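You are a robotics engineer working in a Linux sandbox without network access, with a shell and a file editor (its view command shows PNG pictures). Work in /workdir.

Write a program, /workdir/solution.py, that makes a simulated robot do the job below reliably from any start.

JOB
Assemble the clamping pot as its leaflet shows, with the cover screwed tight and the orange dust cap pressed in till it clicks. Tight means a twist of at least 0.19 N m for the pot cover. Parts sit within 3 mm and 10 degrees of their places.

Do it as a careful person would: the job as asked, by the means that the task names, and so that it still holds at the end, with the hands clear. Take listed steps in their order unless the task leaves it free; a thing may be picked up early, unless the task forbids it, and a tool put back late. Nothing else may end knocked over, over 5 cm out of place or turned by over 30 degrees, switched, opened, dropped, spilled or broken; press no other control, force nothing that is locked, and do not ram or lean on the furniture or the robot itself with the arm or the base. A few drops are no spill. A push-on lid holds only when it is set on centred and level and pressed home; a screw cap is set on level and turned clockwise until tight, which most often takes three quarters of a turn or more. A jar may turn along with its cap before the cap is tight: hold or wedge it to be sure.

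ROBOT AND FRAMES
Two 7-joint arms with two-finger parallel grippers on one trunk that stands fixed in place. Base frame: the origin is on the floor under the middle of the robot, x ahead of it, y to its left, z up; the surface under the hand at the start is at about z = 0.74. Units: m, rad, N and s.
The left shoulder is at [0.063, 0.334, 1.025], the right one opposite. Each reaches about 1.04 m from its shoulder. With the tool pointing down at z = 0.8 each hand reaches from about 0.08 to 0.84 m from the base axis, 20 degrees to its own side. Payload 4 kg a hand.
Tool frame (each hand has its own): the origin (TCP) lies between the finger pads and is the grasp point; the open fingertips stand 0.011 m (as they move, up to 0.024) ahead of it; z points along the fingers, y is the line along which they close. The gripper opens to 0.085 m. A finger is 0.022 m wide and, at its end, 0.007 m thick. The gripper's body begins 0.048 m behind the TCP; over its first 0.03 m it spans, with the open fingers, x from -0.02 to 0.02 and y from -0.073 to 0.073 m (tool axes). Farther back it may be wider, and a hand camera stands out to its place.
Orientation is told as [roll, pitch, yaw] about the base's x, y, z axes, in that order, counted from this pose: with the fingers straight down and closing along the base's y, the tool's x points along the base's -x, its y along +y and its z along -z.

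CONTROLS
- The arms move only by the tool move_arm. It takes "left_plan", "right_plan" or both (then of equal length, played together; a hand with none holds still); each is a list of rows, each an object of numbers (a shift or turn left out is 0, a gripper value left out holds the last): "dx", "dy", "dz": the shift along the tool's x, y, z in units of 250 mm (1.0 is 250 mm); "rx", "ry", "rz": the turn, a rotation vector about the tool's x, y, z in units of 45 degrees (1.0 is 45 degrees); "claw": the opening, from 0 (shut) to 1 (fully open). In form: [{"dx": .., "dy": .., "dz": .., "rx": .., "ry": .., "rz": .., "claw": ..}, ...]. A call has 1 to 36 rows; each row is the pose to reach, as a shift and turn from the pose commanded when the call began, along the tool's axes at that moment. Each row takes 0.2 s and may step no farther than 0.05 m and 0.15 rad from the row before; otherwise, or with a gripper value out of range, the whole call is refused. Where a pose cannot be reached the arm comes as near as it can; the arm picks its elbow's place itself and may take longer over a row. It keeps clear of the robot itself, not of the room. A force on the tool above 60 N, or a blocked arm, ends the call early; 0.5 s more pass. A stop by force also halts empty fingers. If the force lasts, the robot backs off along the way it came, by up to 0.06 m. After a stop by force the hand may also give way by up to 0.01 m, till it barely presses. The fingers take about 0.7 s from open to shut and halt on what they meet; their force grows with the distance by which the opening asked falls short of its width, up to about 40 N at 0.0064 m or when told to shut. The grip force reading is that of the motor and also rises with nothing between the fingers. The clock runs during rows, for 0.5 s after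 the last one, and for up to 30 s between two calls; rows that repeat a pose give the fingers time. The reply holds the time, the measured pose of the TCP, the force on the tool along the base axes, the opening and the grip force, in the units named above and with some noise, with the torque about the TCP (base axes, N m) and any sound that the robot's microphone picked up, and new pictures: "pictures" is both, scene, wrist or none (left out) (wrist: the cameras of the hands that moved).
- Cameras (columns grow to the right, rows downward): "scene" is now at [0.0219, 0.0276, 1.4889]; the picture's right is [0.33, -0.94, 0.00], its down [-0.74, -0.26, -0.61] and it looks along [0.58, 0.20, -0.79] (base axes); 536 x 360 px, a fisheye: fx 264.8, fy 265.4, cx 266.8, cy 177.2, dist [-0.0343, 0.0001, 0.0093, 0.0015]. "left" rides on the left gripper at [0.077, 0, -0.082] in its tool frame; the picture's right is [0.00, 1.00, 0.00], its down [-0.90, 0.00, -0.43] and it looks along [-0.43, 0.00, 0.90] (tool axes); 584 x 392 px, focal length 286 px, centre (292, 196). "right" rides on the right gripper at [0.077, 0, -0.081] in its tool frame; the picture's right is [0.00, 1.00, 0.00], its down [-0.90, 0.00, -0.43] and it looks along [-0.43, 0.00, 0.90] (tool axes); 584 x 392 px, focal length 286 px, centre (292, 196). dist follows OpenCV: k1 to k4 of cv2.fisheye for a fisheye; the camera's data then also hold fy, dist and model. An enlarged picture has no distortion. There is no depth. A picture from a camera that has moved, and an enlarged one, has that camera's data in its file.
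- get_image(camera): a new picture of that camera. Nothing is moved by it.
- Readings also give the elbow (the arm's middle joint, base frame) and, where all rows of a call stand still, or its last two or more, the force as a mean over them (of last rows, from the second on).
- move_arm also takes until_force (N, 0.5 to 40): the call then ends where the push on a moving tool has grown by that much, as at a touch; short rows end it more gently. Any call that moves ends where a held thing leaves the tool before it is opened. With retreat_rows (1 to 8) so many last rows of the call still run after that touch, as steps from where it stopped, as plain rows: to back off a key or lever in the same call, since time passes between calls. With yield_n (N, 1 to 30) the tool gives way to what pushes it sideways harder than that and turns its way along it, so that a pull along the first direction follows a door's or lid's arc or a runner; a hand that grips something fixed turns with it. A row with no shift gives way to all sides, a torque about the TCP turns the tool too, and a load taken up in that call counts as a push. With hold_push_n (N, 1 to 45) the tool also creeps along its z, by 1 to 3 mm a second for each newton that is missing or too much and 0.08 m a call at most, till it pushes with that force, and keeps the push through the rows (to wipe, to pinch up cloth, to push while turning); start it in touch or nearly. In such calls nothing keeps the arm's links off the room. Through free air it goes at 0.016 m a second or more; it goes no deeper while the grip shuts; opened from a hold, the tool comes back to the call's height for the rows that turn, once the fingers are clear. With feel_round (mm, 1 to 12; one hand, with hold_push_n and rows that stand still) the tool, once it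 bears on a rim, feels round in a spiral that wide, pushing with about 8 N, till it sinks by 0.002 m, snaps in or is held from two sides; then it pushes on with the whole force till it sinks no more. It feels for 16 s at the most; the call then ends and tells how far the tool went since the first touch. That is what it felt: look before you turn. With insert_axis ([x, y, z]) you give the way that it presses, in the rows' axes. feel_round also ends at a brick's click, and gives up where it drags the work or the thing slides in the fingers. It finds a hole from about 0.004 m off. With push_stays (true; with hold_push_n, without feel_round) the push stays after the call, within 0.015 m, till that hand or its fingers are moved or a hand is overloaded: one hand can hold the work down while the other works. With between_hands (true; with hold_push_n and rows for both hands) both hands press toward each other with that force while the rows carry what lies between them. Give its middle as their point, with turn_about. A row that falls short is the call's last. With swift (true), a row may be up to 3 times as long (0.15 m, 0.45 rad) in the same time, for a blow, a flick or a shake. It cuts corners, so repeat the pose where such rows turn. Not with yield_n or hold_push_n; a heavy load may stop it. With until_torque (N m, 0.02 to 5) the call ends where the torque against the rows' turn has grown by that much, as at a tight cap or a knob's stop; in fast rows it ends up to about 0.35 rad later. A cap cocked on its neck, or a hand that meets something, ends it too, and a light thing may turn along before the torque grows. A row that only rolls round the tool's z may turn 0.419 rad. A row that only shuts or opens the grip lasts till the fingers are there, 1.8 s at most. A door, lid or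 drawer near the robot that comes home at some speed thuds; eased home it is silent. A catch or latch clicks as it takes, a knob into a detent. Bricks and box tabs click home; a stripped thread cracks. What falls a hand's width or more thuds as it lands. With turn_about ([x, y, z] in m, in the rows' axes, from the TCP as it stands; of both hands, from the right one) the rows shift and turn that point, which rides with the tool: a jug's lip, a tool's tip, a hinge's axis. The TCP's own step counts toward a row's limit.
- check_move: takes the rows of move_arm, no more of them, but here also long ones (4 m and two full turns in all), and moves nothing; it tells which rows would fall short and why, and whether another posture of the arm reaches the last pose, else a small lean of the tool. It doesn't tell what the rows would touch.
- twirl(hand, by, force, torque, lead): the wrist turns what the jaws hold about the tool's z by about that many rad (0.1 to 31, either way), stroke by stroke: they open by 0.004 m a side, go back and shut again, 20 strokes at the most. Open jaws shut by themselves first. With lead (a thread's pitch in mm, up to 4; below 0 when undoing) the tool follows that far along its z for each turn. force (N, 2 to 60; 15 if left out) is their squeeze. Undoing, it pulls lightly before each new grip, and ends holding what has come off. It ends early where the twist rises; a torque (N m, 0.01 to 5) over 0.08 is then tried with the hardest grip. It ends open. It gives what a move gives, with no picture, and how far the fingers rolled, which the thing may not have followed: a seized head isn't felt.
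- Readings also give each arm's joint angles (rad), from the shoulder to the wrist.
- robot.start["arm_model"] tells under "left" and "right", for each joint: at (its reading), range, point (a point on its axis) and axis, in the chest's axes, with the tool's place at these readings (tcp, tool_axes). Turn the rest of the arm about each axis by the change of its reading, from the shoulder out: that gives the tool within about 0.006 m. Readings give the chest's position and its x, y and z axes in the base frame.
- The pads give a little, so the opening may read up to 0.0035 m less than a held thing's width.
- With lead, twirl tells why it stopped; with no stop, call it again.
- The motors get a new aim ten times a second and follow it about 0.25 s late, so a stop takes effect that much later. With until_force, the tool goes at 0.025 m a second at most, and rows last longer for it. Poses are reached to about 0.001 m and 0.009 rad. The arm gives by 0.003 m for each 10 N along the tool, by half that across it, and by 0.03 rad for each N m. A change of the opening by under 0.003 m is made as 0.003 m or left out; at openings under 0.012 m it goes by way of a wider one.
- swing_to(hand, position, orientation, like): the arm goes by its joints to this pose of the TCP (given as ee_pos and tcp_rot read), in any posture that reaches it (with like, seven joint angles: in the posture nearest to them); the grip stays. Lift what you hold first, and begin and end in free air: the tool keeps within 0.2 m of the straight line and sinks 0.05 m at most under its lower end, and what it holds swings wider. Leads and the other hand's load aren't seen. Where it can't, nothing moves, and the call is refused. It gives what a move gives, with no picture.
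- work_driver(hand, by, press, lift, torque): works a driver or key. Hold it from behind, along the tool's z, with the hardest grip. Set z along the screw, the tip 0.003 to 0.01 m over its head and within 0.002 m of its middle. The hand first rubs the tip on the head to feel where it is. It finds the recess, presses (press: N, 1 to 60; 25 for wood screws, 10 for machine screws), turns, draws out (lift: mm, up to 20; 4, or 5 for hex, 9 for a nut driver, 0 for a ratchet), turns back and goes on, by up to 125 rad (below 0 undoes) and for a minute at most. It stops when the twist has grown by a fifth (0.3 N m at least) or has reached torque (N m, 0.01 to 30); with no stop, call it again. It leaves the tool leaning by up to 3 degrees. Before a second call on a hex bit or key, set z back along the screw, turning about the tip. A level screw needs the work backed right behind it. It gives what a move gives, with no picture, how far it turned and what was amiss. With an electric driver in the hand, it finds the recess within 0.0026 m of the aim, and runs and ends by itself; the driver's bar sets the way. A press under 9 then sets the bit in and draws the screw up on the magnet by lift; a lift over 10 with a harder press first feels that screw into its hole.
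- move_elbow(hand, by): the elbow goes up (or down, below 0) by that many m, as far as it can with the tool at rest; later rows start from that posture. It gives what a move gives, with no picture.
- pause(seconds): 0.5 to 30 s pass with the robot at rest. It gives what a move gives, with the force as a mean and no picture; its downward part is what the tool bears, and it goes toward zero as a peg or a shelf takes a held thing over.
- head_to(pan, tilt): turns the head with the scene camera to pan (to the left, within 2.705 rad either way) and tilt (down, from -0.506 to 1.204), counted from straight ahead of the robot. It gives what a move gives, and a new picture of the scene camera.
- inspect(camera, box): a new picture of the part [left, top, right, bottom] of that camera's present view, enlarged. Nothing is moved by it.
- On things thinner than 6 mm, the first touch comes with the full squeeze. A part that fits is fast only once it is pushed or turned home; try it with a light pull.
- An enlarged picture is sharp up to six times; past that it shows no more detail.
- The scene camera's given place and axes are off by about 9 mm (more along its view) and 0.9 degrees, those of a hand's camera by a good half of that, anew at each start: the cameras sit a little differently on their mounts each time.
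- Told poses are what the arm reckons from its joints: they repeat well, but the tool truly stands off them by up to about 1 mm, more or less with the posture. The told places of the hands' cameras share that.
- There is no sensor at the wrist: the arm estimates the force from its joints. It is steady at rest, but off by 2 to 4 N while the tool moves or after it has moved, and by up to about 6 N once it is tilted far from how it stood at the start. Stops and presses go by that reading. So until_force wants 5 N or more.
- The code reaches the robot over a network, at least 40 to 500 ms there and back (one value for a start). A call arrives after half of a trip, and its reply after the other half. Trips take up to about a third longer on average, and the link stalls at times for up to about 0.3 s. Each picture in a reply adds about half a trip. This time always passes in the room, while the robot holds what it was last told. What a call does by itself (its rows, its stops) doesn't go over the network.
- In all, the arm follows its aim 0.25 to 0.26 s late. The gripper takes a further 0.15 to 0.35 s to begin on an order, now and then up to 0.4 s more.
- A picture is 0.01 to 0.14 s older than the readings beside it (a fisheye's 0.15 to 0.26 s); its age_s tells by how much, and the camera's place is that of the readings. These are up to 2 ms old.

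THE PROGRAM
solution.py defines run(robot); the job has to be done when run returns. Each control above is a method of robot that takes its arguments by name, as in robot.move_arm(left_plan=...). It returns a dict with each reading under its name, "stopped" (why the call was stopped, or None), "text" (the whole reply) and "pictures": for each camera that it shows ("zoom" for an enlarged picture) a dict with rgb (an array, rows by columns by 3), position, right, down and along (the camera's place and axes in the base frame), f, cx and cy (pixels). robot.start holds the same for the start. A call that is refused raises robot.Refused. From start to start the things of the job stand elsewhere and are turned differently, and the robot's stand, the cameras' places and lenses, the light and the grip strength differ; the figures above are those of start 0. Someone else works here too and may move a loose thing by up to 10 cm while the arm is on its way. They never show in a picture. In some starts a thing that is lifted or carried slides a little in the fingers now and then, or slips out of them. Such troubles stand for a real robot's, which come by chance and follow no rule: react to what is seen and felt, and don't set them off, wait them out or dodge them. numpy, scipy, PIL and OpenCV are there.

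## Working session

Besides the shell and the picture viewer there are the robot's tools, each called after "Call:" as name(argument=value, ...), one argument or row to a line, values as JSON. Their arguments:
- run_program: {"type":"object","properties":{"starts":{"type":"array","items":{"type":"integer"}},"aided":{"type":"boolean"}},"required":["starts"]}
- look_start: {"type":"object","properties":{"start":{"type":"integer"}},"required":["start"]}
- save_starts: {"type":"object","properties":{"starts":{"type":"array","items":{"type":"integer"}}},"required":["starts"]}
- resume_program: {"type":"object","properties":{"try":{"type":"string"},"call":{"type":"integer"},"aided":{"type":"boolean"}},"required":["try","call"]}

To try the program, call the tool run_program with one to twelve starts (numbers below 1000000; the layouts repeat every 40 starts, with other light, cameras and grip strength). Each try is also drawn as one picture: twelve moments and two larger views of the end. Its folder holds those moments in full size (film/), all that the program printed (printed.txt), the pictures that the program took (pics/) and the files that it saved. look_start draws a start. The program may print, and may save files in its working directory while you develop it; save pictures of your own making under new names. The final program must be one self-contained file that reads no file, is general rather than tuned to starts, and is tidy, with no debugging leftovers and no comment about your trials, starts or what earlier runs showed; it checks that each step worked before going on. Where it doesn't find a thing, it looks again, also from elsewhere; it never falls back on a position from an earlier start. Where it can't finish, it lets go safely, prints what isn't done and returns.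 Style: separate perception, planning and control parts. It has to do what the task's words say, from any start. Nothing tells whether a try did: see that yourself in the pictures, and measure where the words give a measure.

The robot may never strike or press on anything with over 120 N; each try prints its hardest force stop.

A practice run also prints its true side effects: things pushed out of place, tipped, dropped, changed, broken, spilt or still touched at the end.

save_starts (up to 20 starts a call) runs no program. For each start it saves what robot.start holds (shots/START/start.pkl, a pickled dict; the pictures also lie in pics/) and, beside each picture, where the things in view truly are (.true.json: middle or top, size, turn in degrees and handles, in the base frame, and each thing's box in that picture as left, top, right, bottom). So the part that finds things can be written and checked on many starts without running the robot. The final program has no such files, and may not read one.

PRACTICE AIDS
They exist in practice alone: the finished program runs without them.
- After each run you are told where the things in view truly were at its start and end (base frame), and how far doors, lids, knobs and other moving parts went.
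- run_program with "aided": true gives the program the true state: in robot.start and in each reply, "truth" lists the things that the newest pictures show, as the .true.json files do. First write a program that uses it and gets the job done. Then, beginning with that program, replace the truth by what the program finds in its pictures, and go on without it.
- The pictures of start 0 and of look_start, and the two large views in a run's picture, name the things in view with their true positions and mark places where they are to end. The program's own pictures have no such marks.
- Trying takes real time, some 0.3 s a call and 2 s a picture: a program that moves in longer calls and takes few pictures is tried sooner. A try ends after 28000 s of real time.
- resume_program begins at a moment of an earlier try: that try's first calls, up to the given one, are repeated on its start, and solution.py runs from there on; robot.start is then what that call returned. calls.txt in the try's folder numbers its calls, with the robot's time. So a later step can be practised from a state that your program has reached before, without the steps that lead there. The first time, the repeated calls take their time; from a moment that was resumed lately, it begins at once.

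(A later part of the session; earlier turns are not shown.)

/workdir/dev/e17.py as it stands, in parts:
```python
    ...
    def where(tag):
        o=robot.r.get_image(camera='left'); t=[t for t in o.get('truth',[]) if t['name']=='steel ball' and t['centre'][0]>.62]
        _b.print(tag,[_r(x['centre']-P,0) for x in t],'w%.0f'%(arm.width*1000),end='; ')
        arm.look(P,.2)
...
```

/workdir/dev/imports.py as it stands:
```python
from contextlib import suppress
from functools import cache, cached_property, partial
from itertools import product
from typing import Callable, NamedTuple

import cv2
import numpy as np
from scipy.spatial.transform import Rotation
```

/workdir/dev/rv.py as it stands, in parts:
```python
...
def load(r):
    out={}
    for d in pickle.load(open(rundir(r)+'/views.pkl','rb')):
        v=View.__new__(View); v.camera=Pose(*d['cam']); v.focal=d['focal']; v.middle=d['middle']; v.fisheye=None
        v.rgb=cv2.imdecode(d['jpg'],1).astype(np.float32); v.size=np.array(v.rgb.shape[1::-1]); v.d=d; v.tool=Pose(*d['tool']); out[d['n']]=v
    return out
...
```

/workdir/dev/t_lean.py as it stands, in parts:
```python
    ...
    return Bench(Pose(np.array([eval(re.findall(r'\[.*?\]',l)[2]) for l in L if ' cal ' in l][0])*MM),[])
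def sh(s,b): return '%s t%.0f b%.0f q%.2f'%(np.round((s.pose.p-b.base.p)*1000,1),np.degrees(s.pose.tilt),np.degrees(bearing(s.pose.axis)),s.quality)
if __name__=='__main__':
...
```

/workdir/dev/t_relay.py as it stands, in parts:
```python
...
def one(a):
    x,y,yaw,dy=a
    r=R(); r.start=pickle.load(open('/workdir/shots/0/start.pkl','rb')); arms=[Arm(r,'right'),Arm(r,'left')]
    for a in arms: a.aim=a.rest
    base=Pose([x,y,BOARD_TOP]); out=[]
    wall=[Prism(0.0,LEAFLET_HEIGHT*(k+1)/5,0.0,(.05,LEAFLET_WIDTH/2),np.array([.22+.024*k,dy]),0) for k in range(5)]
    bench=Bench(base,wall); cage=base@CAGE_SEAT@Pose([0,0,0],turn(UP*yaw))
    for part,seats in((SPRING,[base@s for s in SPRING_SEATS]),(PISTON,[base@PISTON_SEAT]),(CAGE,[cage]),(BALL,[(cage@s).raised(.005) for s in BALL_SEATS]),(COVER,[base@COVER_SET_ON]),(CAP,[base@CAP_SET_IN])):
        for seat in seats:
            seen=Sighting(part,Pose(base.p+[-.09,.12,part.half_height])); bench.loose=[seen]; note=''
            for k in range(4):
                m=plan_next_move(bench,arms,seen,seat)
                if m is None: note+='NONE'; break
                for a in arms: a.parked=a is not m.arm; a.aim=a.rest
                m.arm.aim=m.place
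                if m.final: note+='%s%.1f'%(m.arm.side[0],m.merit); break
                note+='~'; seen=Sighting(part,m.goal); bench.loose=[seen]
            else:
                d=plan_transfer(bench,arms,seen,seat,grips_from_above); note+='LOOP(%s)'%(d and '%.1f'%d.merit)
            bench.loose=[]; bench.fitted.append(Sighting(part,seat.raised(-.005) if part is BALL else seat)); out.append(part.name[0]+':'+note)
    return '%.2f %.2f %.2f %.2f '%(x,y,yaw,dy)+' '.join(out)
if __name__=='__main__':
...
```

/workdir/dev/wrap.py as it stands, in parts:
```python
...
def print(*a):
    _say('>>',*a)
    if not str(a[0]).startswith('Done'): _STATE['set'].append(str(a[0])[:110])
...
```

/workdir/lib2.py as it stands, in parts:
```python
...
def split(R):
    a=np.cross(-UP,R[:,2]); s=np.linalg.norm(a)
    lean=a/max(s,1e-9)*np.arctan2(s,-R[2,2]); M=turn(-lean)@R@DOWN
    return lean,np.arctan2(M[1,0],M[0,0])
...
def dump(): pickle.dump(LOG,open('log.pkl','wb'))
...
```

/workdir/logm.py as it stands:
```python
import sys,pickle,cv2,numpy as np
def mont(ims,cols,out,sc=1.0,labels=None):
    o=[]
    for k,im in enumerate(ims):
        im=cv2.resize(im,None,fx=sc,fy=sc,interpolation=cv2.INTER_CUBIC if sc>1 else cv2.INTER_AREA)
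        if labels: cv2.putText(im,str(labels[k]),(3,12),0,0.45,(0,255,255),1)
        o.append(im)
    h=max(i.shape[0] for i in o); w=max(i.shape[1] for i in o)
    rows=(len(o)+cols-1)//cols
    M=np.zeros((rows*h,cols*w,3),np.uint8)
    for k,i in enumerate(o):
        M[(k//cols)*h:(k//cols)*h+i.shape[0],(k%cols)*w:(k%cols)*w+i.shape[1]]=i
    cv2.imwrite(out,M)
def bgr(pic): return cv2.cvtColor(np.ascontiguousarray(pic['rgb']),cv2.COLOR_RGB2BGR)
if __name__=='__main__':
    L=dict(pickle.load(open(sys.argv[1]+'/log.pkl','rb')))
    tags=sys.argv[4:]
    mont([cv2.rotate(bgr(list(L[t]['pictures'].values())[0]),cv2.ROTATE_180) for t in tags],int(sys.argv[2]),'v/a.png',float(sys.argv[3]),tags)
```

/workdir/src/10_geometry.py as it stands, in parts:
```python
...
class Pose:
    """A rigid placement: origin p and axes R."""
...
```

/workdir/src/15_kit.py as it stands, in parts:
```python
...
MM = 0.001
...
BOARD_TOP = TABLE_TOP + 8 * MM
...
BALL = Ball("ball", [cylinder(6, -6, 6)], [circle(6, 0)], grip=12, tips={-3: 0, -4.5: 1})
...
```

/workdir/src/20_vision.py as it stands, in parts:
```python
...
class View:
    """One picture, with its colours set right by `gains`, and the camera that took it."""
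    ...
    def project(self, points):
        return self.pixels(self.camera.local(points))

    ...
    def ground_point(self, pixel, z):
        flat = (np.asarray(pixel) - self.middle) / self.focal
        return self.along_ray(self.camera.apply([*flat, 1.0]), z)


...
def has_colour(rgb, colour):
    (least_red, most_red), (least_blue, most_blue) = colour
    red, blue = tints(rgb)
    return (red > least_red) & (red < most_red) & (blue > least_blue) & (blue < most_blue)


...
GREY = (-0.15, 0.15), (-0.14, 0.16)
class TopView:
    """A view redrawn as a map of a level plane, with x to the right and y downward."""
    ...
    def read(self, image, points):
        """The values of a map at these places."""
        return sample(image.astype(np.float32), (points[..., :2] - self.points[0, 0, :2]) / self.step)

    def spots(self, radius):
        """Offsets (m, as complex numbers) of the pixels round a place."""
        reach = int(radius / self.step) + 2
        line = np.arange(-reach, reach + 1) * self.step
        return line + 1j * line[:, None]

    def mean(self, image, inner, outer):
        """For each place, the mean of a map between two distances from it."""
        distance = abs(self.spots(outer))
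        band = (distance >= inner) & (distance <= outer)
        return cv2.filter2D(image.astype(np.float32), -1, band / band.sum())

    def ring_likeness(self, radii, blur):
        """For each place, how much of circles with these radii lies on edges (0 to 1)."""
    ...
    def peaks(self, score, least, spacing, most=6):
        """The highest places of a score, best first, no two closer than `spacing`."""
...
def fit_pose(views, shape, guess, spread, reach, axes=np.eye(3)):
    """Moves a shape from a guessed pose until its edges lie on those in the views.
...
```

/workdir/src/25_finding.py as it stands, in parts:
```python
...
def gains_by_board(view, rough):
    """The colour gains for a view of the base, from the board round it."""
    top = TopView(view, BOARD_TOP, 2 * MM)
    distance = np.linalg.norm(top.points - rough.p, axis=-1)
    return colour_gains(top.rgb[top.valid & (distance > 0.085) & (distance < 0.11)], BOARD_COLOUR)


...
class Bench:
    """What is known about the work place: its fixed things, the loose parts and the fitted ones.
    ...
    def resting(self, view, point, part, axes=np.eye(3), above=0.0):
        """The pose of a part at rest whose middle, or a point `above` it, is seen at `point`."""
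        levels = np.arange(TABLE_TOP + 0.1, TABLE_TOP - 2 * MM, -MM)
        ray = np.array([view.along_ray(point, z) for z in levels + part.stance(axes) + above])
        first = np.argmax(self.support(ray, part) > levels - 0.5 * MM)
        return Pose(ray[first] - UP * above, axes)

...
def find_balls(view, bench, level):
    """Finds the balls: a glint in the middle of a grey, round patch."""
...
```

```bash
cd /workdir && cat > dev/t_ball394.py <<'EOF'
exec(open('/workdir/dev/rv.py').read().split("if __name__")[0])
import json
D='runs/087_start394/pics/'; base=Pose([.65,-.08,.748])
def get(f,g=1.0):
    d=json.load(open(f[:-3]+'json')); d['rgb']=cv2.imread(f)[...,::-1]; return View(d,g)
g=gains_by_board(get(D+'036_zoom.png'),base)
for n in ['283','285','288','290','294','296','298','301','303','308','312','314','316']:
    v=get(D+n+'_zoom.png',g); print(n, v.camera.p.round(3), v.ground_point(v.size/2,.746).round(3), v.size, round(v.focal[0]), v.project(np.array([.69,.394,.746])).round())
v=get(D+'285_zoom.png',g)
top = TopView(v, BOARD_TOP + BALL.radius, 0.5 * MM)
whiteness = top.rgb.min(-1)
glint = top.mean(whiteness, 0, 1.1 * MM)
around = cv2.dilate(glint, np.uint8(abs(abs(top.spots(4 * MM)) - 3.9 * MM) < 0.3 * MM))
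ring=cv2.dilate(top.ring_likeness([4.6 * MM, 6 * MM], 0.5 * MM), np.ones((7, 7)))
greyf = top.mean(has_colour(top.rgb, GREY), 1.5 * MM, 3.2 * MM)
p=v.ground_point([171,204],BOARD_TOP+BALL.radius)
sc=(glint-around)/(glint+30)
near=np.linalg.norm(top.points-p,axis=-1)<.004
r,c=np.unravel_index(np.where(near,sc,-9).argmax(),sc.shape)
print('score',sc[r,c],'glint',glint[r,c],'around',around[r,c],'ring',ring[r,c],'grey',greyf[r,c])
b=Bench(base,[])
guess=b.resting(v,top.points[r,c],BALL); print(guess.p, fit_pose([v], BALL, guess, [2 * MM, 2 * MM, 0, 0, 0, 0], 1.5 * MM)[1])
print(find_balls(v,b,BOARD_TOP))
cv2.imwrite('v/a.png',cv2.resize(np.uint8(v.rgb[180:230,146:196,::-1]),None,fx=8,fy=8,interpolation=cv2.INTER_NEAREST))
EOF
python dev/t_ball394.py; grep -n "394\|354" /dev/null; grep -n -i "ball" runs/084_start354/printed.txt | head; ls runs/084_start354
```

```text
283 [0.799 0.122 1.097] [0.815 0.112 0.746] [584 392] 502 [-103.  373.]
285 [0.7   0.317 1.098] [0.694 0.313 0.746] [584 392] 502 [175. 202.]
288 [0.529 0.317 1.099] [0.524 0.313 0.746] [584 392] 502 [163. -74.]
290 [0.45  0.117 1.098] [0.444 0.113 0.746] [584 392] 500 [-178. -222.]
294 [ 0.452 -0.182  1.099] [ 0.454 -0.178  0.746] [584 392] 509 [-673. -200.]
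296 [ 0.602 -0.441  1.097] [ 0.604 -0.438  0.746] [584 392] 506 [-989.   56.]
298 [ 0.77  -0.131  1.098] [ 0.774 -0.128  0.746] [584 392] 505 [-439.  314.]
301 [0.642 0.159 0.836] [0.861 0.128 0.746] [584 392] 522 [  67076. -109059.]
303 [0.649 0.031 0.837] [0.838 0.086 0.746] [584 392] 584 [ 25835. -11910.]
308 [0.674 0.315 0.836] [0.822 0.212 0.746] [584 392] 535 [  4402. -63984.]
312 [ 0.641 -0.096  0.854] [0.848 0.025 0.746] [584 392] 655 [596. 807.]
314 [0.665 0.06  0.837] [0.811 0.147 0.746] [584 392] 526 [695. 526.]
316 [0.669 0.29  0.838] [0.889 0.293 0.746] [584 392] 602 [1118. -267.]
score 0.4008878 glint 175.45583 around 93.091095 ring 0.45035928 grey 1.0
[0.68817962 0.39602821 0.746     ] 0.28125
[]
calls.txt
film
film.png
log.txt
pics
printed.txt
solution.py
views.pkl
```

View /workdir/v/a.png

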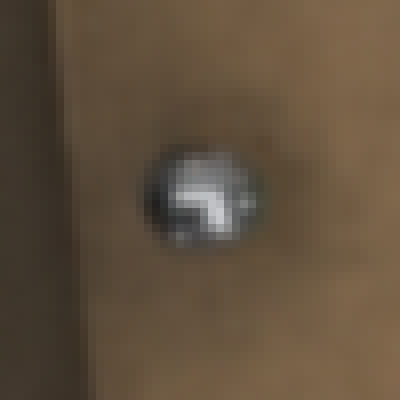

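```bash
cd /workdir && cat dev/rv.py | head -40; grep -n -i "ball" runs/084_start354/log.txt | tail -30 | cut -c1-220; ls -d runs/*/views.pkl | wc -l; ls -d runs/*/views.pkl | tail -30 | tr '\n' ' '
```

```text
"""load views.pkl of a run"""
import sys,os,pickle,glob; sys.path.insert(0,'/workdir'); sys.path.insert(0,'/workdir/dev')
for _f in ['/workdir/dev/imports.py']+sorted(glob.glob('/workdir/src/[1-9]*.py')):
    exec(compile(open(_f).read(),_f,'exec'))
from logm import mont
PARTS={p.name:p for p in (SPRING,PISTON,CAGE,BALL,COVER,CAP)}
NAMES={SPRING:'die spring',PISTON:'pot piston',CAGE:'ball cage',BALL:'steel ball',COVER:'pot cover',CAP:'dust cap'}
def rundir(r):
    if os.path.isdir(r): return r
    a,b=r.split('_'); return '/workdir/runs/%03d_start%s'%(int(a),b)
def load(r):
    out={}
    for d in pickle.load(open(rundir(r)+'/views.pkl','rb')):
        v=View.__new__(View); v.camera=Pose(*d['cam']); v.focal=d['focal']; v.middle=d['middle']; v.fisheye=None
        v.rgb=cv2.imdecode(d['jpg'],1).astype(np.float32); v.size=np.array(v.rgb.shape[1::-1]); v.d=d; v.tool=Pose(*d['tool']); out[d['n']]=v
    return out
def overlay(view,items,sc=1,im=None,col=(0,0,255)):
    if im is None: im=cv2.resize(np.clip(view.rgb,0,255).astype(np.uint8)[...,::-1],None,fx=sc,fy=sc,interpolation=cv2.INTER_CUBIC)
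    for shape,pose in items:
        for u in (view.project(pose.apply(shape.outline(pose,view.camera.p)[0]))+.5)*sc-.5:
            if abs(u).max()<5000: cv2.circle(im,(int(u[0]*16),int(u[1]*16)),12,col,-1,cv2.LINE_AA,4)
    return im
if __name__=='__main__':
    cols,sc=int(sys.argv[1]),float(sys.argv[2]); ims=[];lab=[]; plain='-p' in sys.argv
    for a in sys.argv[3:]:
        if a=='-p': continue
        if '_' in a: V=load(a); r=a; continue
        v=V[int(a)]; ims.append(overlay(v,[] if plain else [(PARTS[n],Pose(p,R)) for n,p,R in v.d['items']],sc)); lab.append(r+' '+a)
    mont(ims,cols,'/workdir/v/a.png',1.0,lab)
101: 379.6 #194   measure ball [-97.0, 139.9, 6.0] t0 y0 d [0.2, -0.1, -0.0] q0.94 
102: 379.6 #194 MOVE ball right final merit -1.1 open 22 pick [-97.0, 139.9, 27.5] t0 y40 place [20.4, -0.5, 82.5] t0 y40
113: 419.1 #216   measure ball [-119.1, 315.8, 6.0] t0 y1 d [-0.1, -0.1, -0.0] q0.75 
114: 419.1 #216 MOVE ball right final merit -4.6 open 22 pick [-119.6, 315.3, 27.7] t9 y50 place [-10.2, 17.4, 82.7] t9 y-60
136: 499.1 #256   measure ball [46.1, 481.5, -2.0] t0 y1 d [0.6, 0.1, -0.0] q0.88 
137: 499.1 #256 MOVE ball left aside merit -1.0 open 22 pick [46.1, 478.5, 19.5] t0 y90 place [-133.3, 219.8, 27.5] t0 y-0
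149: 543.6 #280   measure ball [-130.0, 220.4, 6.0] t0 y0 d [0.2, -0.0, -0.0] q0.95 
150: 543.6 #280 MOVE ball right final merit -1.0 open 22 pick [-130.0, 220.4, 27.5] t0 y50 place [-9.7, -18.0, 82.5] t0 y50
160: 574.4 #298 >> Done: put the three balls into the cage.
240
runs/080_start338/views.pkl runs/080_start339/views.pkl runs/080_start340/views.pkl runs/080_start341/views.pkl runs/081_start339/views.pkl runs/082_start339/views.pkl runs/083_start342/views.pkl runs/083_start343/views.pkl runs/083_start344/views.pkl runs/083_start345/views.pkl runs/083_start346/views.pkl runs/083_start347/views.pkl runs/083_start348/views.pkl runs/083_start349/views.pkl runs/083_start350/views.pkl runs/083_start351/views.pkl runs/083_start352/views.pkl runs/083_start353/views.pkl runs/084_start354/views.pkl runs/084_start355/views.pkl runs/084_start356/views.pkl runs/084_start357/views.pkl runs/084_start358/views.pkl runs/084_start359/views.pkl runs/084_start360/views.pkl runs/084_start361/views.pkl runs/084_start362/views.pkl runs/084_start363/views.pkl runs/084_start364/views.pkl runs/084_start365/views.pkl 
```

```bash
cd /workdir && cat src/30_planning.py
```

```text
# ======================================================================================
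# Planning: reach, clearance, grips and ways
# ======================================================================================

UPPER_ARM, FOREARM, WRIST_TO_TCP = 0.4208, 0.3143, 0.3095
FULL_OPENING = 0.085
FINGER_HALF_WIDTH = 11 * MM


class Reach:
    """What one arm can do with its elbow up. `barred` lists places to which its wrist didn't get."""

    def __init__(self, shoulder):
        self.shoulder, self.barred = shoulder, []

    def wrist(self, tool):
        """Where the wrist is, counted from the shoulder."""
        return tool.p - WRIST_TO_TCP * tool.axis - self.shoulder

    def azimuth(self, point):
        return bearing(point - self.shoulder)

    def posture(self, tool):
        """Distance from shoulder to wrist, and the three wrist angles, for a pose of the tool."""
        span = self.wrist(tool)
        stretch = float(np.linalg.norm(span))
        droop = np.arccos(np.clip((stretch**2 + FOREARM**2 - UPPER_ARM**2) / (2 * stretch * FOREARM), -1, 1))
        slope = np.arcsin(span[2] / stretch) - droop
        forearm = np.cos(slope) * heading(bearing(span)) + np.sin(slope) * UP
        hinge, level = unit(cross(forearm, tool.axis)), heading(bearing(span) + np.pi / 2)
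        swivel = np.arctan2(cross(level, hinge) @ forearm, level @ hinge)
        roll = np.arctan2(cross(hinge, tool.R[:, 1]) @ tool.axis, -tool.R[:, 1] @ hinge)
        return stretch, swivel, np.arccos(np.clip(forearm @ tool.axis, -1, 1)), roll

    def strain(self, tool, headroom=0.07):
        """How awkward it is to hold a pose and to rise from it; infinite where that can't be done."""
        _, swivel, bend, roll = self.posture(tool)
        wrist = self.wrist(tool)
        stretch, across = np.linalg.norm(wrist + UP * headroom), -bearing(wrist) * np.sign(self.shoulder[1])
        placed_well = np.hypot(*wrist[:2]) > 0.28 and stretch < 0.722 and across < 1.3
        turned_well = 0.35 < bend < 1.85 and abs(roll) < 2.55 and abs(swivel) < 1.9
        if not (placed_well and turned_well) or any(np.linalg.norm(wrist - place) < 0.04 for place in self.barred):
            return np.inf
        return 20 * max(stretch - 0.68, 0) + 4 * max(across - 1.1, 0) + 0.12 * roll**2 + 0.3 * swivel**2


def tip_ahead(width):
    """How far the fingertips stand ahead of the TCP at an opening."""
    return np.sqrt(0.05715**2 - (width / 2 - 0.0055) ** 2) - 0.0326


# Cross sections of a finger (mm): distance from its tip, thickness, half width.
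FINGER = [(0, 7.2, 11), (2.5, 7.4, 11), (5, 7.8, 11), (7.5, 10.5, 11), (10, 13.5, 11), (14, 15.5, 11),
          (20, 16.5, 11), (28, 18, 12), (38, 22, 13), (48, 32, 14), (58, 34, 20)]
# Cross sections of the body, the wrist and the camera (mm, tool axes): half sides, z and middle.
HAND_BODY = [((20, 73), -48, (0, 0)), ((40, 73), -78, (0, 0)), ((42, 48), -120, (0, 0)), ((47, 47), -170, (0, 0)),
             ((50, 50), -230, (0, 0)), ((65, 65), -310, (0, 0)), ((22, 28), -74, (80, 0)), ((26, 28), -112, (86, 0))]


@cache
def hand_points(opening, grip):
    """Points on the hand, in the tool's axes, as it closes from `opening` to `grip`."""
    sections = [rectangle(half, z, at, 7)[0] for half, z, at in HAND_BODY]
    for back, thickness, half_width in FINGER:
        for side in (-1, 1):
            at = 0, side * (opening / MM + thickness) / 2
            sections.append(rectangle((half_width, thickness / 2), tip_ahead(grip) / MM - back, at, 4)[0])
    return np.vstack(sections)


def clearance(solids, tools, points, enough):
    """For each pose of the tool, the room (up to `enough`) round points that ride with it.

    All that lies under a solid counts as solid, so a pose with room can be reached from straight
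    above. Room above a solid counts double, as heights are known best and felt for.
    """
    world = np.array([tool.apply(points) for tool in tools])
    room = np.minimum(2 * (world[..., 2].min(1) - TABLE_TOP), enough)
    lowest, middle = world[..., 2].min(0), world.mean((0, 1))
    spread = np.linalg.norm((world - middle)[..., :2], axis=-1).max(0)
    for solid in solids:
        near = world[:, (lowest < solid.high + enough) & (spread + enough > solid.aside(middle))]
        if near.size:
            aside, above = solid.aside(near), 2 * (near[..., 2] - solid.high)
            apart = np.hypot(np.maximum(aside, 0), np.maximum(above, 0)) + np.minimum(np.maximum(aside, above), 0)
            room = np.minimum(room, apart.min(1))
    return room


class Grip(NamedTuple):
    """A way to hold a part: the poses of the tool that give it, and what speaks against it."""

    cost: float
    opening: float
    tools: list


class Move(NamedTuple):
    """One arm takes a part at `pick` and lets it go at `goal`, with the tool at `place`.

    With no `opening`, the shut fingers push the part there instead.
    `replan` gives the same errand anew for that arm, once the part has been measured better.
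    """

    merit: float
    arm: "Arm"
    seen: Sighting
    opening: float
    pick: Pose
    place: Pose
    goal: Pose
    replan: Callable
    final: bool = False


YAWS = np.arange(36) * np.pi / 18
PITCHES = np.arange(-5, 6) * 0.15
LEAST_ROOM = 0.7 * MM
STEEP_PITCH = np.radians(60)
LOW_SIGHT = np.radians(66)
CLOTH_OPENING = 0.045
# The fingertips' way with a fold of cloth (mm, beyond the ball and up): pinch, sweep out, lift, draw back, lay down.
CLOTH_WAY = [(-8, 0), (-26, 0), (-26, 25), (37, 25), (37, 5)]


def openings(part):
    """Openings before a grip, with their costs."""
    margins = [(0, 10), (1.0, 6), (2.0, 4)] if part.small else [(0, 15), (1.2, 8)]
    return [(cost, part.grip + margin * MM) for cost, margin in margins]


def grips_from_above(seen):
    """Grips across a part whose axis points more or less up, cheapest first."""
    part, pose = seen.part, seen.pose
    upright = Pose(pose.p, turn(arc_between(UP, pose.axis * np.sign(pose.axis[2]))))
    asides = (0, 3, -3, 6, -6, 8, -8, 10, -10) if part.small else (0,)
    priced = []
    for (cost, opening), (tips, shallow), pitch, aside in product(openings(part), part.tips.items(), PITCHES, asides):
        lowest_corner = tips * MM - (FINGER_HALF_WIDTH - aside * MM * np.sign(pitch)) * abs(np.sin(pitch))
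        off_middle = abs((-tips if part is BALL else 4) * np.sin(pitch) - aside)
        deep_enough = part is not BALL or -tips * np.cos(pitch) > 2.4
        if lowest_corner > part.ledge + 0.4 * MM and off_middle < 8.2 and deep_enough:
            priced.append((cost + shallow + 5 * abs(pitch) + 0.2 * off_middle, opening, tips, pitch, aside))
    for cost, opening, tips, pitch, aside in sorted(priced):
        back = Pose([aside * MM, 0, -tip_ahead(part.grip)])
        yield Grip(cost, opening, [upright @ Pose(UP * tips * MM, attitude(yaw, pitch)) @ back for yaw in YAWS])


def grips_of_lying(seen):
    """Grips straight down on a lying spring, cheapest first."""
    yaws = bearing(seen.pose.axis) + np.array([0, np.pi])
    choices = product(openings(SPRING), (-3, -1), (0, 0.2, -0.2, 0.4, -0.4), (0, 5, -5, 10, -10))
    priced = [(cost + 0.6 * (tips + 3) + 5 * abs(pitch) + 0.15 * abs(aside), opening, tips, pitch, aside)
              for (cost, opening), tips, pitch, aside in choices]
    for cost, opening, tips, pitch, aside in sorted(priced):
        back = Pose([aside * MM, 0, -tip_ahead(SPRING.grip)])
        yield Grip(cost, opening, [Pose(seen.pose.p + UP * tips * MM, attitude(yaw, pitch)) @ back for yaw in yaws])


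def grips_to_raise(seen):
    """Slanting grips on one end of a lying spring, from which the hand can stand it on the other."""
    corner = Pose([FINGER_HALF_WIDTH, 0, -tip_ahead(SPRING.grip)])
    yaws = bearing(seen.pose.axis) + np.array([0, np.pi])
    tools = [Pose(seen.pose.p + 5 * MM * heading(yaw) - 4.3 * MM * UP, attitude(yaw, STEEP_PITCH)) for yaw in yaws]
    yield Grip(0.0, SPRING.grip + 10 * MM, [tool @ corner for tool in tools])


def grips_on_head(seen):
    """Slanting grips on a fallen dust cap, with one corner of the fingertips close to its flange."""
    axes, yaw = turn(arc_between(UP, seen.pose.axis)), bearing(seen.pose.axis)
    pads = [Pose([side * (FINGER_HALF_WIDTH - 4.2 * MM), 0, 4.2 * MM - tip_ahead(CAP.grip)]) for side in (-1, 1)]
    for slant, height in [(0.5, 7), (0.75, 7), (1.0, 7), (1.25, 7), (1.55, 7), (1.85, 8.5)]:
        head, leans = seen.pose.apply(UP * height * MM), [attitude(yaw, -slant), attitude(yaw + np.pi, slant)]
        yield Grip(slant, CAP.grip + 15 * MM, [Pose(head, axes @ lean) @ pad for lean, pad in zip(leans, pads)])


# For a fallen part: the grips that stand it up, and those that lay it down elsewhere.
FALLEN_GRIPS = {SPRING: (grips_to_raise, grips_of_lying), CAP: (grips_on_head, grips_on_head)}


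def goal_poses(seen, pick, target):
    """The poses that a part gripped at `pick` may take at a target, turned about the vertical."""
    axis = seen.pose.axis
    if target.tilt > np.pi / 4:
        swung = turn(UP * (bearing(target.axis) - bearing(axis))) @ seen.pose.R
        axes = turn(arc_between(swung[:, 2], target.axis)) @ swung
        return [Pose(target.p, turn(UP * yaw) @ axes) for yaw in ((0, np.pi) if seen.part is SPRING else (0,))]
    if seen.part is SPRING and axis @ pick.axis > 0:
        axis = -axis
    axes = turn(arc_between(axis, target.axis)) @ seen.pose.R
    if seen.part is CAGE:
        return [Pose(target.p, turn(UP * yaw) @ target.R) for yaw in YAWS[::12]]
    return [Pose(target.p, turn(UP * yaw) @ axes) for yaw in YAWS]


def approach_effort(bench, arm, tool):
    """The cost of bringing an arm to a grip; one like a grip that has missed costs more."""
    return 0.25 * angle_between(arm.aim.R, tool.R) + 0.8 * arm.parked + 3 * bench.misses_like(tool)


def plan_transfer(bench, arms, seen, target, grips):
    """The best move that takes a part to a target with one of these grips, or None."""
    solids, part, best = bench.solids(without=seen), seen.part, None

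    def rate(arm, tools, points, enough, effort):
        merits = np.array([-arm.reach.strain(tool) - effort(tool) for tool in tools])
        able = np.flatnonzero(np.isfinite(merits))
        if len(able):
            room = clearance(solids, [tools[k] for k in able], points, enough)
            merits[able] += np.where(room < LEAST_ROOM, -np.inf, (room - enough) / MM)
        return merits

    arms = [arm for arm in arms if max(gap(arm.reach.shoulder, p) for p in (seen.pose.p, target.p)) < 0.92]
    for grip in grips(seen):
        if best and best.merit > -grip.cost - 0.5:
            break
        points = hand_points(grip.opening, part.grip)
        for arm in arms:
            picks = rate(arm, grip.tools, points, 4 * MM, lambda tool: approach_effort(bench, arm, tool))
            for k in np.argsort(-picks)[: 8 if part is CAGE else 1]:
                if not np.isfinite(picks[k]):
                    break
                pick = grip.tools[k]
                goals, hold = goal_poses(seen, pick, target), seen.pose.inverse() @ pick
                parting = hand_points(parting_width(part), part.grip)
                places = rate(arm, [goal @ hold for goal in goals], parting, 3 * MM,
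                              lambda tool: 0.1 * angle_between(pick.R, tool.R))
                merit, goal = picks[k] + places.max() - grip.cost, goals[places.argmax()]
                if np.isfinite(merit) and (best is None or merit > best.merit):
                    replan = partial(plan_transfer, bench, [arm], seen, target, grips)
                    best = Move(merit, arm, seen, grip.opening, pick, goal @ hold, goal, replan)
    return best


def parting_width(part):
    """How far the fingers open to let a part go."""
    return part.grip + (6 if part.small else 10) * MM


def free_spots(bench, arms, seen):
    """Places on the board with room round them and in reach of both arms, best first."""
    x, y = np.meshgrid(np.arange(-0.15, 0.1, 0.02), np.arange(-0.28, 0.29, 0.02))
    spots = bench.base.apply(np.stack([x.ravel(), y.ravel(), 0 * x.ravel()], axis=1))
    slab, *solids = bench.solids(without=seen)
    room = np.min([-slab.aside(spots) + 0.01] + [solid.aside(spots) for solid in solids], axis=0) - seen.part.radius
    far = np.max([np.linalg.norm((spots - arm.reach.shoulder)[:, :2], axis=1) for arm in arms], axis=0)
    carried = np.linalg.norm(spots - seen.pose.p, axis=1)
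    merits, chosen = np.minimum(room, 0.05) - 0.4 * np.maximum(far - 0.67, 0) - 0.02 * carried, []
    for k in np.argsort(-merits):
        if len(chosen) < 6 and room[k] > 0.012 and all(gap(spots[k], spot) > 0.05 for spot in chosen):
            chosen.append(spots[k])
    return chosen


def plan_set_aside(bench, arms, seen, grips, seat=None, least=-np.inf):
    """A move that stands a part on a free spot, from which one more can take it to a given seat.

    Both moves must have more than the `least` merit.
    """
    for spot in free_spots(bench, arms, seen):
        move = plan_transfer(bench, arms, seen, Pose(spot + UP * seen.part.half_height), grips)
        onward = plan_onward(bench, arms, seen, move.goal, seat) if move and seat else move
        if onward and min(move.merit, onward.merit) > least:
            return move
    return None


def plan_put_down(bench, arm, held):
    """Where a held part can be put down safely, standing or lying as it is nearest to."""
    pose = held.pose
    axes = pose.R if held.lies else turn(arc_between(pose.axis * np.sign(pose.axis[2]), UP)) @ pose.R
    return Pose(free_spots(bench, [arm], held)[0] + UP * held.part.stance(axes), axes)


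def plan_onward(bench, arms, seen, pose, seat):
    """The move to the seat that would follow once a part stands at `pose`."""
    there = Sighting(seen.part, pose)
    return plan_transfer(bench.with_moved(seen, there), arms, there, seat, grips_from_above)


def plan_raising(bench, arms, seen, seat):
    """A move that stands a fallen part up, or first lays it where and how that can be done."""
    part, (to_raise, to_lay) = seen.part, FALLEN_GRIPS[seen.part]
    if part is CAP or (abs(seen.pose.p[2] - SPRING.radius - BOARD_TOP) < 2 * MM and seen.pose.tilt > 1.5):
        move = plan_set_aside(bench, arms, seen, to_raise, seat)
        if move and move.merit > -6:
            return move
    for spot in free_spots(bench, arms, seen):
        options = []
        for yaw in YAWS[:18:2] if part is SPRING else YAWS[::3]:
            axes = tipped(FALLEN_TILTS[part][0], yaw)
            there = Sighting(part, Pose(spot + UP * part.stance(axes), axes))
            raising = plan_set_aside(bench.with_moved(seen, there), arms, there, to_raise)
            if raising and raising.merit > -5:
                options.append((raising.merit, there.pose))
        for _, pose in sorted(options, key=lambda option: -option[0]):
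            move = plan_transfer(bench, arms, seen, pose, to_lay)
            if move:
                return move
    return None


def lanes_into_the_open(bench, seen):
    """Straight lanes, as rows of points, along which a small part can roll to where it has room."""
    level = bench.support(seen.pose.p, seen.part)
    walls = [solid for solid in bench.solids(without=seen) if solid.high > level + 2 * MM]
    for yaw in bench.base.yaw + YAWS:
        lane = seen.pose.p + np.arange(0, 0.14, 5 * MM)[:, None] * heading(yaw)
        room = np.min([wall.aside(lane) for wall in walls], axis=0) - seen.part.radius
        end = np.argmax(room > 0.016)
        if end and room[:end].min() > -1.5 * MM and bench.support(lane[end], seen.part) == level:
            yield lane[: end + 1]


def plan_push(bench, arms, seen):
    """A move that pushes a small part that is hemmed in out into the open, or None."""
    solids, options, best = bench.solids(without=seen), [], None
    leading_corner = Pose([FINGER_HALF_WIDTH, 0, tip_ahead(0.0)])
    for lane, arm, lean in product(lanes_into_the_open(bench, seen), arms, (0, 0.2, 0.4)):
        yaw = bearing(lane[-1] - lane[0])
        for aside, tips in product(range(-4, 5), (-3, -1, 1)):
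            behind = turn(UP * yaw) @ [-seen.part.half_height - (5 + 10 * lean) * MM, aside * MM, tips * MM]
            hand = Pose(behind, attitude(yaw + np.pi, -lean)) @ leading_corner.inverse()
            first, last = hand.shifted(lane[0]), hand.shifted(lane[-1])
            cost = max(map(arm.reach.strain, (first, last))) + approach_effort(bench, arm, first)
            options.append((cost + 4 * lean + 0.1 * (len(lane) + abs(aside) + tips), arm, hand, lane))
    for cost, arm, hand, lane in sorted(options, key=lambda option: option[0]):
        if np.isinf(cost) or best and best.merit > -cost:
            break
        tools = [hand.shifted(point) for point in lane]
        room = clearance(solids, tools, hand_points(0.0, 0.0), 2.5 * MM).min()
        merit = (room - 2.5 * MM) / MM - cost
        if room > LEAST_ROOM and (best is None or merit > best.merit):
            replan = partial(plan_push, bench, [arm], seen)
            best = Move(merit, arm, seen, 0.0, tools[0], tools[-1], Pose(lane[-1], seen.pose.R), replan)
    return best


def plan_uncovering(bench, arms, point, yaw):
    """An arm and the way of its tool to take a fold of cloth, which is open against `yaw`, off a ball; or None."""
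    solids, tips, options = bench.solids(clutter=False), Pose([0, 0, tip_ahead(0.0)]), []
    for lean, arm, side in product(np.arange(0.3, 0.9, 0.1), arms, (-1, 1)):
        axes = turn(-lean * heading(yaw + np.pi / 2)) @ attitude(yaw + side * np.pi / 2)
        pinch = Pose(point, axes).raised(MM + 0.03 * np.sin(lean)) @ tips.inverse()
        way = [pinch.shifted((beyond * heading(yaw) + up * UP) * MM) for beyond, up in CLOTH_WAY]
        options.append((max(map(arm.reach.strain, way)) + 4 * lean + 0.5 * arm.parked, arm, way))
    for cost, arm, way in sorted(options, key=lambda option: option[0]):
        if np.isfinite(cost) and clearance(solids, way[:1], hand_points(CLOTH_OPENING, 0.0), MM)[0] > LEAST_ROOM:
            return arm, way
    return None


def plan_next_move(bench, arms, seen, seat):
    """The next move on a part's way to its seat; that may be to clear another part off it."""
    riders = bench.riders(seen)
    if not riders:
        if seen.lies:
            move = plan_raising(bench, arms, seen, seat)
        else:
            move = plan_transfer(bench, arms, seen, seat, grips_from_above)
            if move is None and seen.part is BALL:
                # Let go a little higher, a ball leaves the hand room to lean towards a far pocket.
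                seat = seat.raised(1.5 * MM)
                move = plan_transfer(bench, arms, seen, seat, grips_from_above)
            if move is None or move.merit < -5:
                relay = plan_set_aside(bench, arms, seen, grips_from_above, seat, move.merit + 2 if move else -np.inf)
                if relay:
                    return relay
            move = move and move._replace(final=True)
        if (seen.part is BALL or seen.part.small and seen.lies) and (move is None or move.merit < -9):
            move = plan_push(bench, arms, seen) or move
        if move:
            return move
    for other in riders or bench.neighbours(seen):
        if other.lies:
            move = plan_raising(bench, arms, other, None)
        else:
            move = plan_set_aside(bench, arms, other, grips_from_above)
        if move:
            return move
    return None


def tool_for(goal, tool, held, part):
    """The pose of the tool nearest in attitude to `tool` that brings a held part to its goal."""
    axes = turn(arc_between(tool.R @ held.axis, goal.axis)) @ tool.R
    if part is CAGE:
        axes = turn(UP * wrap(goal.yaw - bearing(axes @ held.R[:, 0]), 2 * np.pi / 3)) @ axes
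    return Pose(goal.p - axes @ held.p, axes)


def plan_view(arm, solids, point, distance, yaw, slant, pitch):
    """A pose of the tool from which its camera sees a point, `slant` short of the tool's axis, or None.

    The tool leans where the point is far or near, and keeps farther off where things are in the way.
    """
    points = hand_points(FULL_OPENING, FULL_OPENING)
    for farther, lean in product((0, 0.03, 0.06), sorted(np.arange(-8, 13) * 0.06, key=abs)):
        axes = turn(-lean * heading(arm.reach.azimuth(point) + np.pi / 2)) @ attitude(yaw, pitch)
        sight = axes @ [-np.sin(slant), 0, np.cos(slant)]
        tool = Pose(point - (distance + farther) * sight - axes @ arm.mount.p, axes)
        if np.isfinite(arm.reach.strain(tool, 0.02)) and clearance(solids, [tool], points, 0.02)[0] > 0.015:
            return tool
    return None


def plan_low_view(arms, solids, point, yaw):
    """An arm and a pose of its tool from which its camera sees a point from low down, looking towards `yaw`."""
    points, options = hand_points(FULL_OPENING, FULL_OPENING), []
    sight = np.sin(LOW_SIGHT) * heading(yaw) - np.cos(LOW_SIGHT) * UP
    for arm, lean, aside, twist in product(arms, np.arange(0.2, 1.1, 0.15), (-0.8, -0.4, 0, 0.4, 0.8), YAWS[::2]):
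        axes = turn(-lean * heading(yaw + aside + np.pi / 2)) @ attitude(twist)
        column, row = arm.lens.pixels(sight @ axes @ arm.mount.R) / arm.lens.size
        if 0.17 < column < 0.83 and 0.17 < row < 0.45:
            for distance in (0.22, 0.26, 0.3, 0.35):
                tool = Pose(point - distance * sight - axes @ arm.mount.p, axes)
                options.append((arm.reach.strain(tool) + 10 * distance + 0.5 * arm.parked, arm, tool))
    for cost, arm, tool in sorted(options, key=lambda option: option[0]):
        if np.isfinite(cost) and clearance(solids, [tool], points, 0.02)[0] > 0.015:
            return arm, tool
    return None


def raised_clear(solids, tool, points, room, least):
    """The pose straight above `tool`, by `least` or more, at which the points have this much room."""
    above = [tool.raised(rise) for rise in np.arange(least, 0.15, 2 * MM)]
    clear = clearance(solids, above, points, room) >= room
    return above[np.argmax(clear)] if clear.any() else above[0]


def between(reach, start, goal, step):
    """Poses from start to goal at most `step` apart, turning the way round that the wrist allows."""
    (lean, yaw), (lean_to, yaw_to) = lean_and_yaw(start.R), lean_and_yaw(goal.R)

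    def line(spin):
        swing = abs(spin) + np.linalg.norm(lean_to - lean)
        count = int(np.ceil(max(np.linalg.norm(goal.p - start.p) / step, swing / 0.14, 1)))
        return [
            Pose((1 - k) * start.p + k * goal.p, turn((1 - k) * lean + k * lean_to) @ attitude(yaw + k * spin))
            for k in np.arange(1, count + 1) / count
        ]

    spin = wrap(yaw_to - yaw)
    roll = np.unwrap([reach.posture(pose)[3] for pose in [start] + line(spin)])[-1]
    return line(spin + wrap(roll) - roll)


def least_heights(solids, tools, points, aside, above):
    """For each pose of the tool, the lowest height at which points that ride with it pass over all solids."""
    world = np.array([tool.apply(points) for tool in tools])
    ground = np.full(world.shape[:2], TABLE_TOP)
    for solid in solids:
        ground = np.maximum(ground, np.where(solid.aside(world) < aside, solid.high, 0))
    return np.array([tool.p[2] for tool in tools]) + (ground + above - world[..., 2]).max(1)


def plan_route(reach, solids, start, goal, points, step, above):
    """Poses along a low way from start to goal, on which the points stay well above all solids.

    The way bends towards the robot where it would else have to climb.
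    """
    options = []
    for bend in (0, 0.06, 0.12, 0.18):
        corners = [start, start.shifted([-bend, 0, 0]), goal.shifted([-bend, 0, 0]), goal] if bend else [start, goal]
        way = [start] + [pose for a, b in zip(corners, corners[1:]) for pose in between(reach, a, b, step)]
        needed = np.maximum(least_heights(solids, way, points, 0.01 + step / 2, above), min(start.p[2], goal.p[2]))
        climb = max(needed.max() - max(start.p[2], goal.p[2]) - 0.04, 0)
        needed[[0, -1]] = np.maximum(needed[[0, -1]], [start.p[2], goal.p[2]])
        rows = np.arange(len(way))
        heights = (needed - 0.7 * step * abs(rows - rows[:, None])).max(1)
        options.append((climb + bend / 10, [pose.at_height(z) for pose, z in zip(way, heights)]))
        if not climb:
            break
    way = min(options, key=lambda option: option[0])[1]
    return between(reach, start, way[0], step / 2) + way + between(reach, way[-1], goal, step / 2)
```

```bash
cd /workdir && cat > dev/t_faint.py <<'EOF'
exec(open('/workdir/dev/rv.py').read().split("if __name__")[0])
def cands(view, level=BOARD_TOP):
    top = TopView(view, level + BALL.radius, 0.5 * MM)
    whiteness = top.rgb.min(-1)
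    glint = top.mean(whiteness, 0, 1.1 * MM)
    around = cv2.dilate(glint, np.uint8(abs(abs(top.spots(4 * MM)) - 3.9 * MM) < 0.3 * MM))
    ring=cv2.dilate(top.ring_likeness([4.6 * MM, 6 * MM], 0.5 * MM), np.ones((7, 7)))
    grey = (top.mean(has_colour(top.rgb, GREY), 1.5 * MM, 3.2 * MM) > 0.85) & (glint > 100)
    sc=(glint - around) / (glint + 30)
    for point in top.peaks(sc * (ring>.2) * grey, 0.12, 8 * MM):
        rd=lambda im:float(top.read(im,point[None,None])[0,0])
        pose,q=fit_pose([view], BALL, Pose(point), [2 * MM, 2 * MM, 0, 0, 0, 0], 1.5 * MM)
        yield point,rd(sc),rd(ring),rd(glint),q
out=[]
for r in sorted(glob.glob('runs/08[0-4]_start*/views.pkl')):
    V=load(os.path.dirname(r))
    for n,v in V.items():
        if v.camera.p[2]>1.07 and v.size[0]==584 and v.focal[0]>400:
            for p,sc,ring,gl,q in cands(v):
                ok=sc>.17 and ring>.33 and gl>120 and q>.35
                crop=cv2.getRectSubPix(np.uint8(v.rgb[...,::-1]),(40,40),tuple(map(float,v.project(p))))
                out.append((ok,r[5:17],n,sc,ring,gl,q,crop))
pickle.dump(out,open('/tmp/faint.pkl','wb'))
print(len(out),sum(o[0] for o in out))
Q=np.array([o[3:7] for o in out if o[0]]); print(np.percentile(Q,[0,2,10,50],axis=0).round(2))
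bad=[o for o in out if not o[0]]
ims=[cv2.resize(o[7],None,fx=2.4,fy=2.4,interpolation=cv2.INTER_CUBIC) for o in bad][:112]
for im,o in zip(ims,bad):
    cv2.putText(im,'%.2f %.2f'%(o[3],o[4]),(1,10),0,.35,(0,255,255),1); cv2.putText(im,'%.0f q%.2f'%(o[5],o[6]),(1,92),0,.35,(0,255,255),1)
mont(ims,14,'/workdir/v/a.png',1.0,['']*len(ims))
EOF
time python dev/t_faint.py
```

```text
416 389
[[  0.18   0.34 120.14   0.36]
 [  0.22   0.43 129.83   0.4 ]
 [  0.25   0.51 146.44   0.44]
 [  0.35   0.64 178.21   0.56]]
real	0m39.527s
user	0m38.126s
sys	0m0.862s
```

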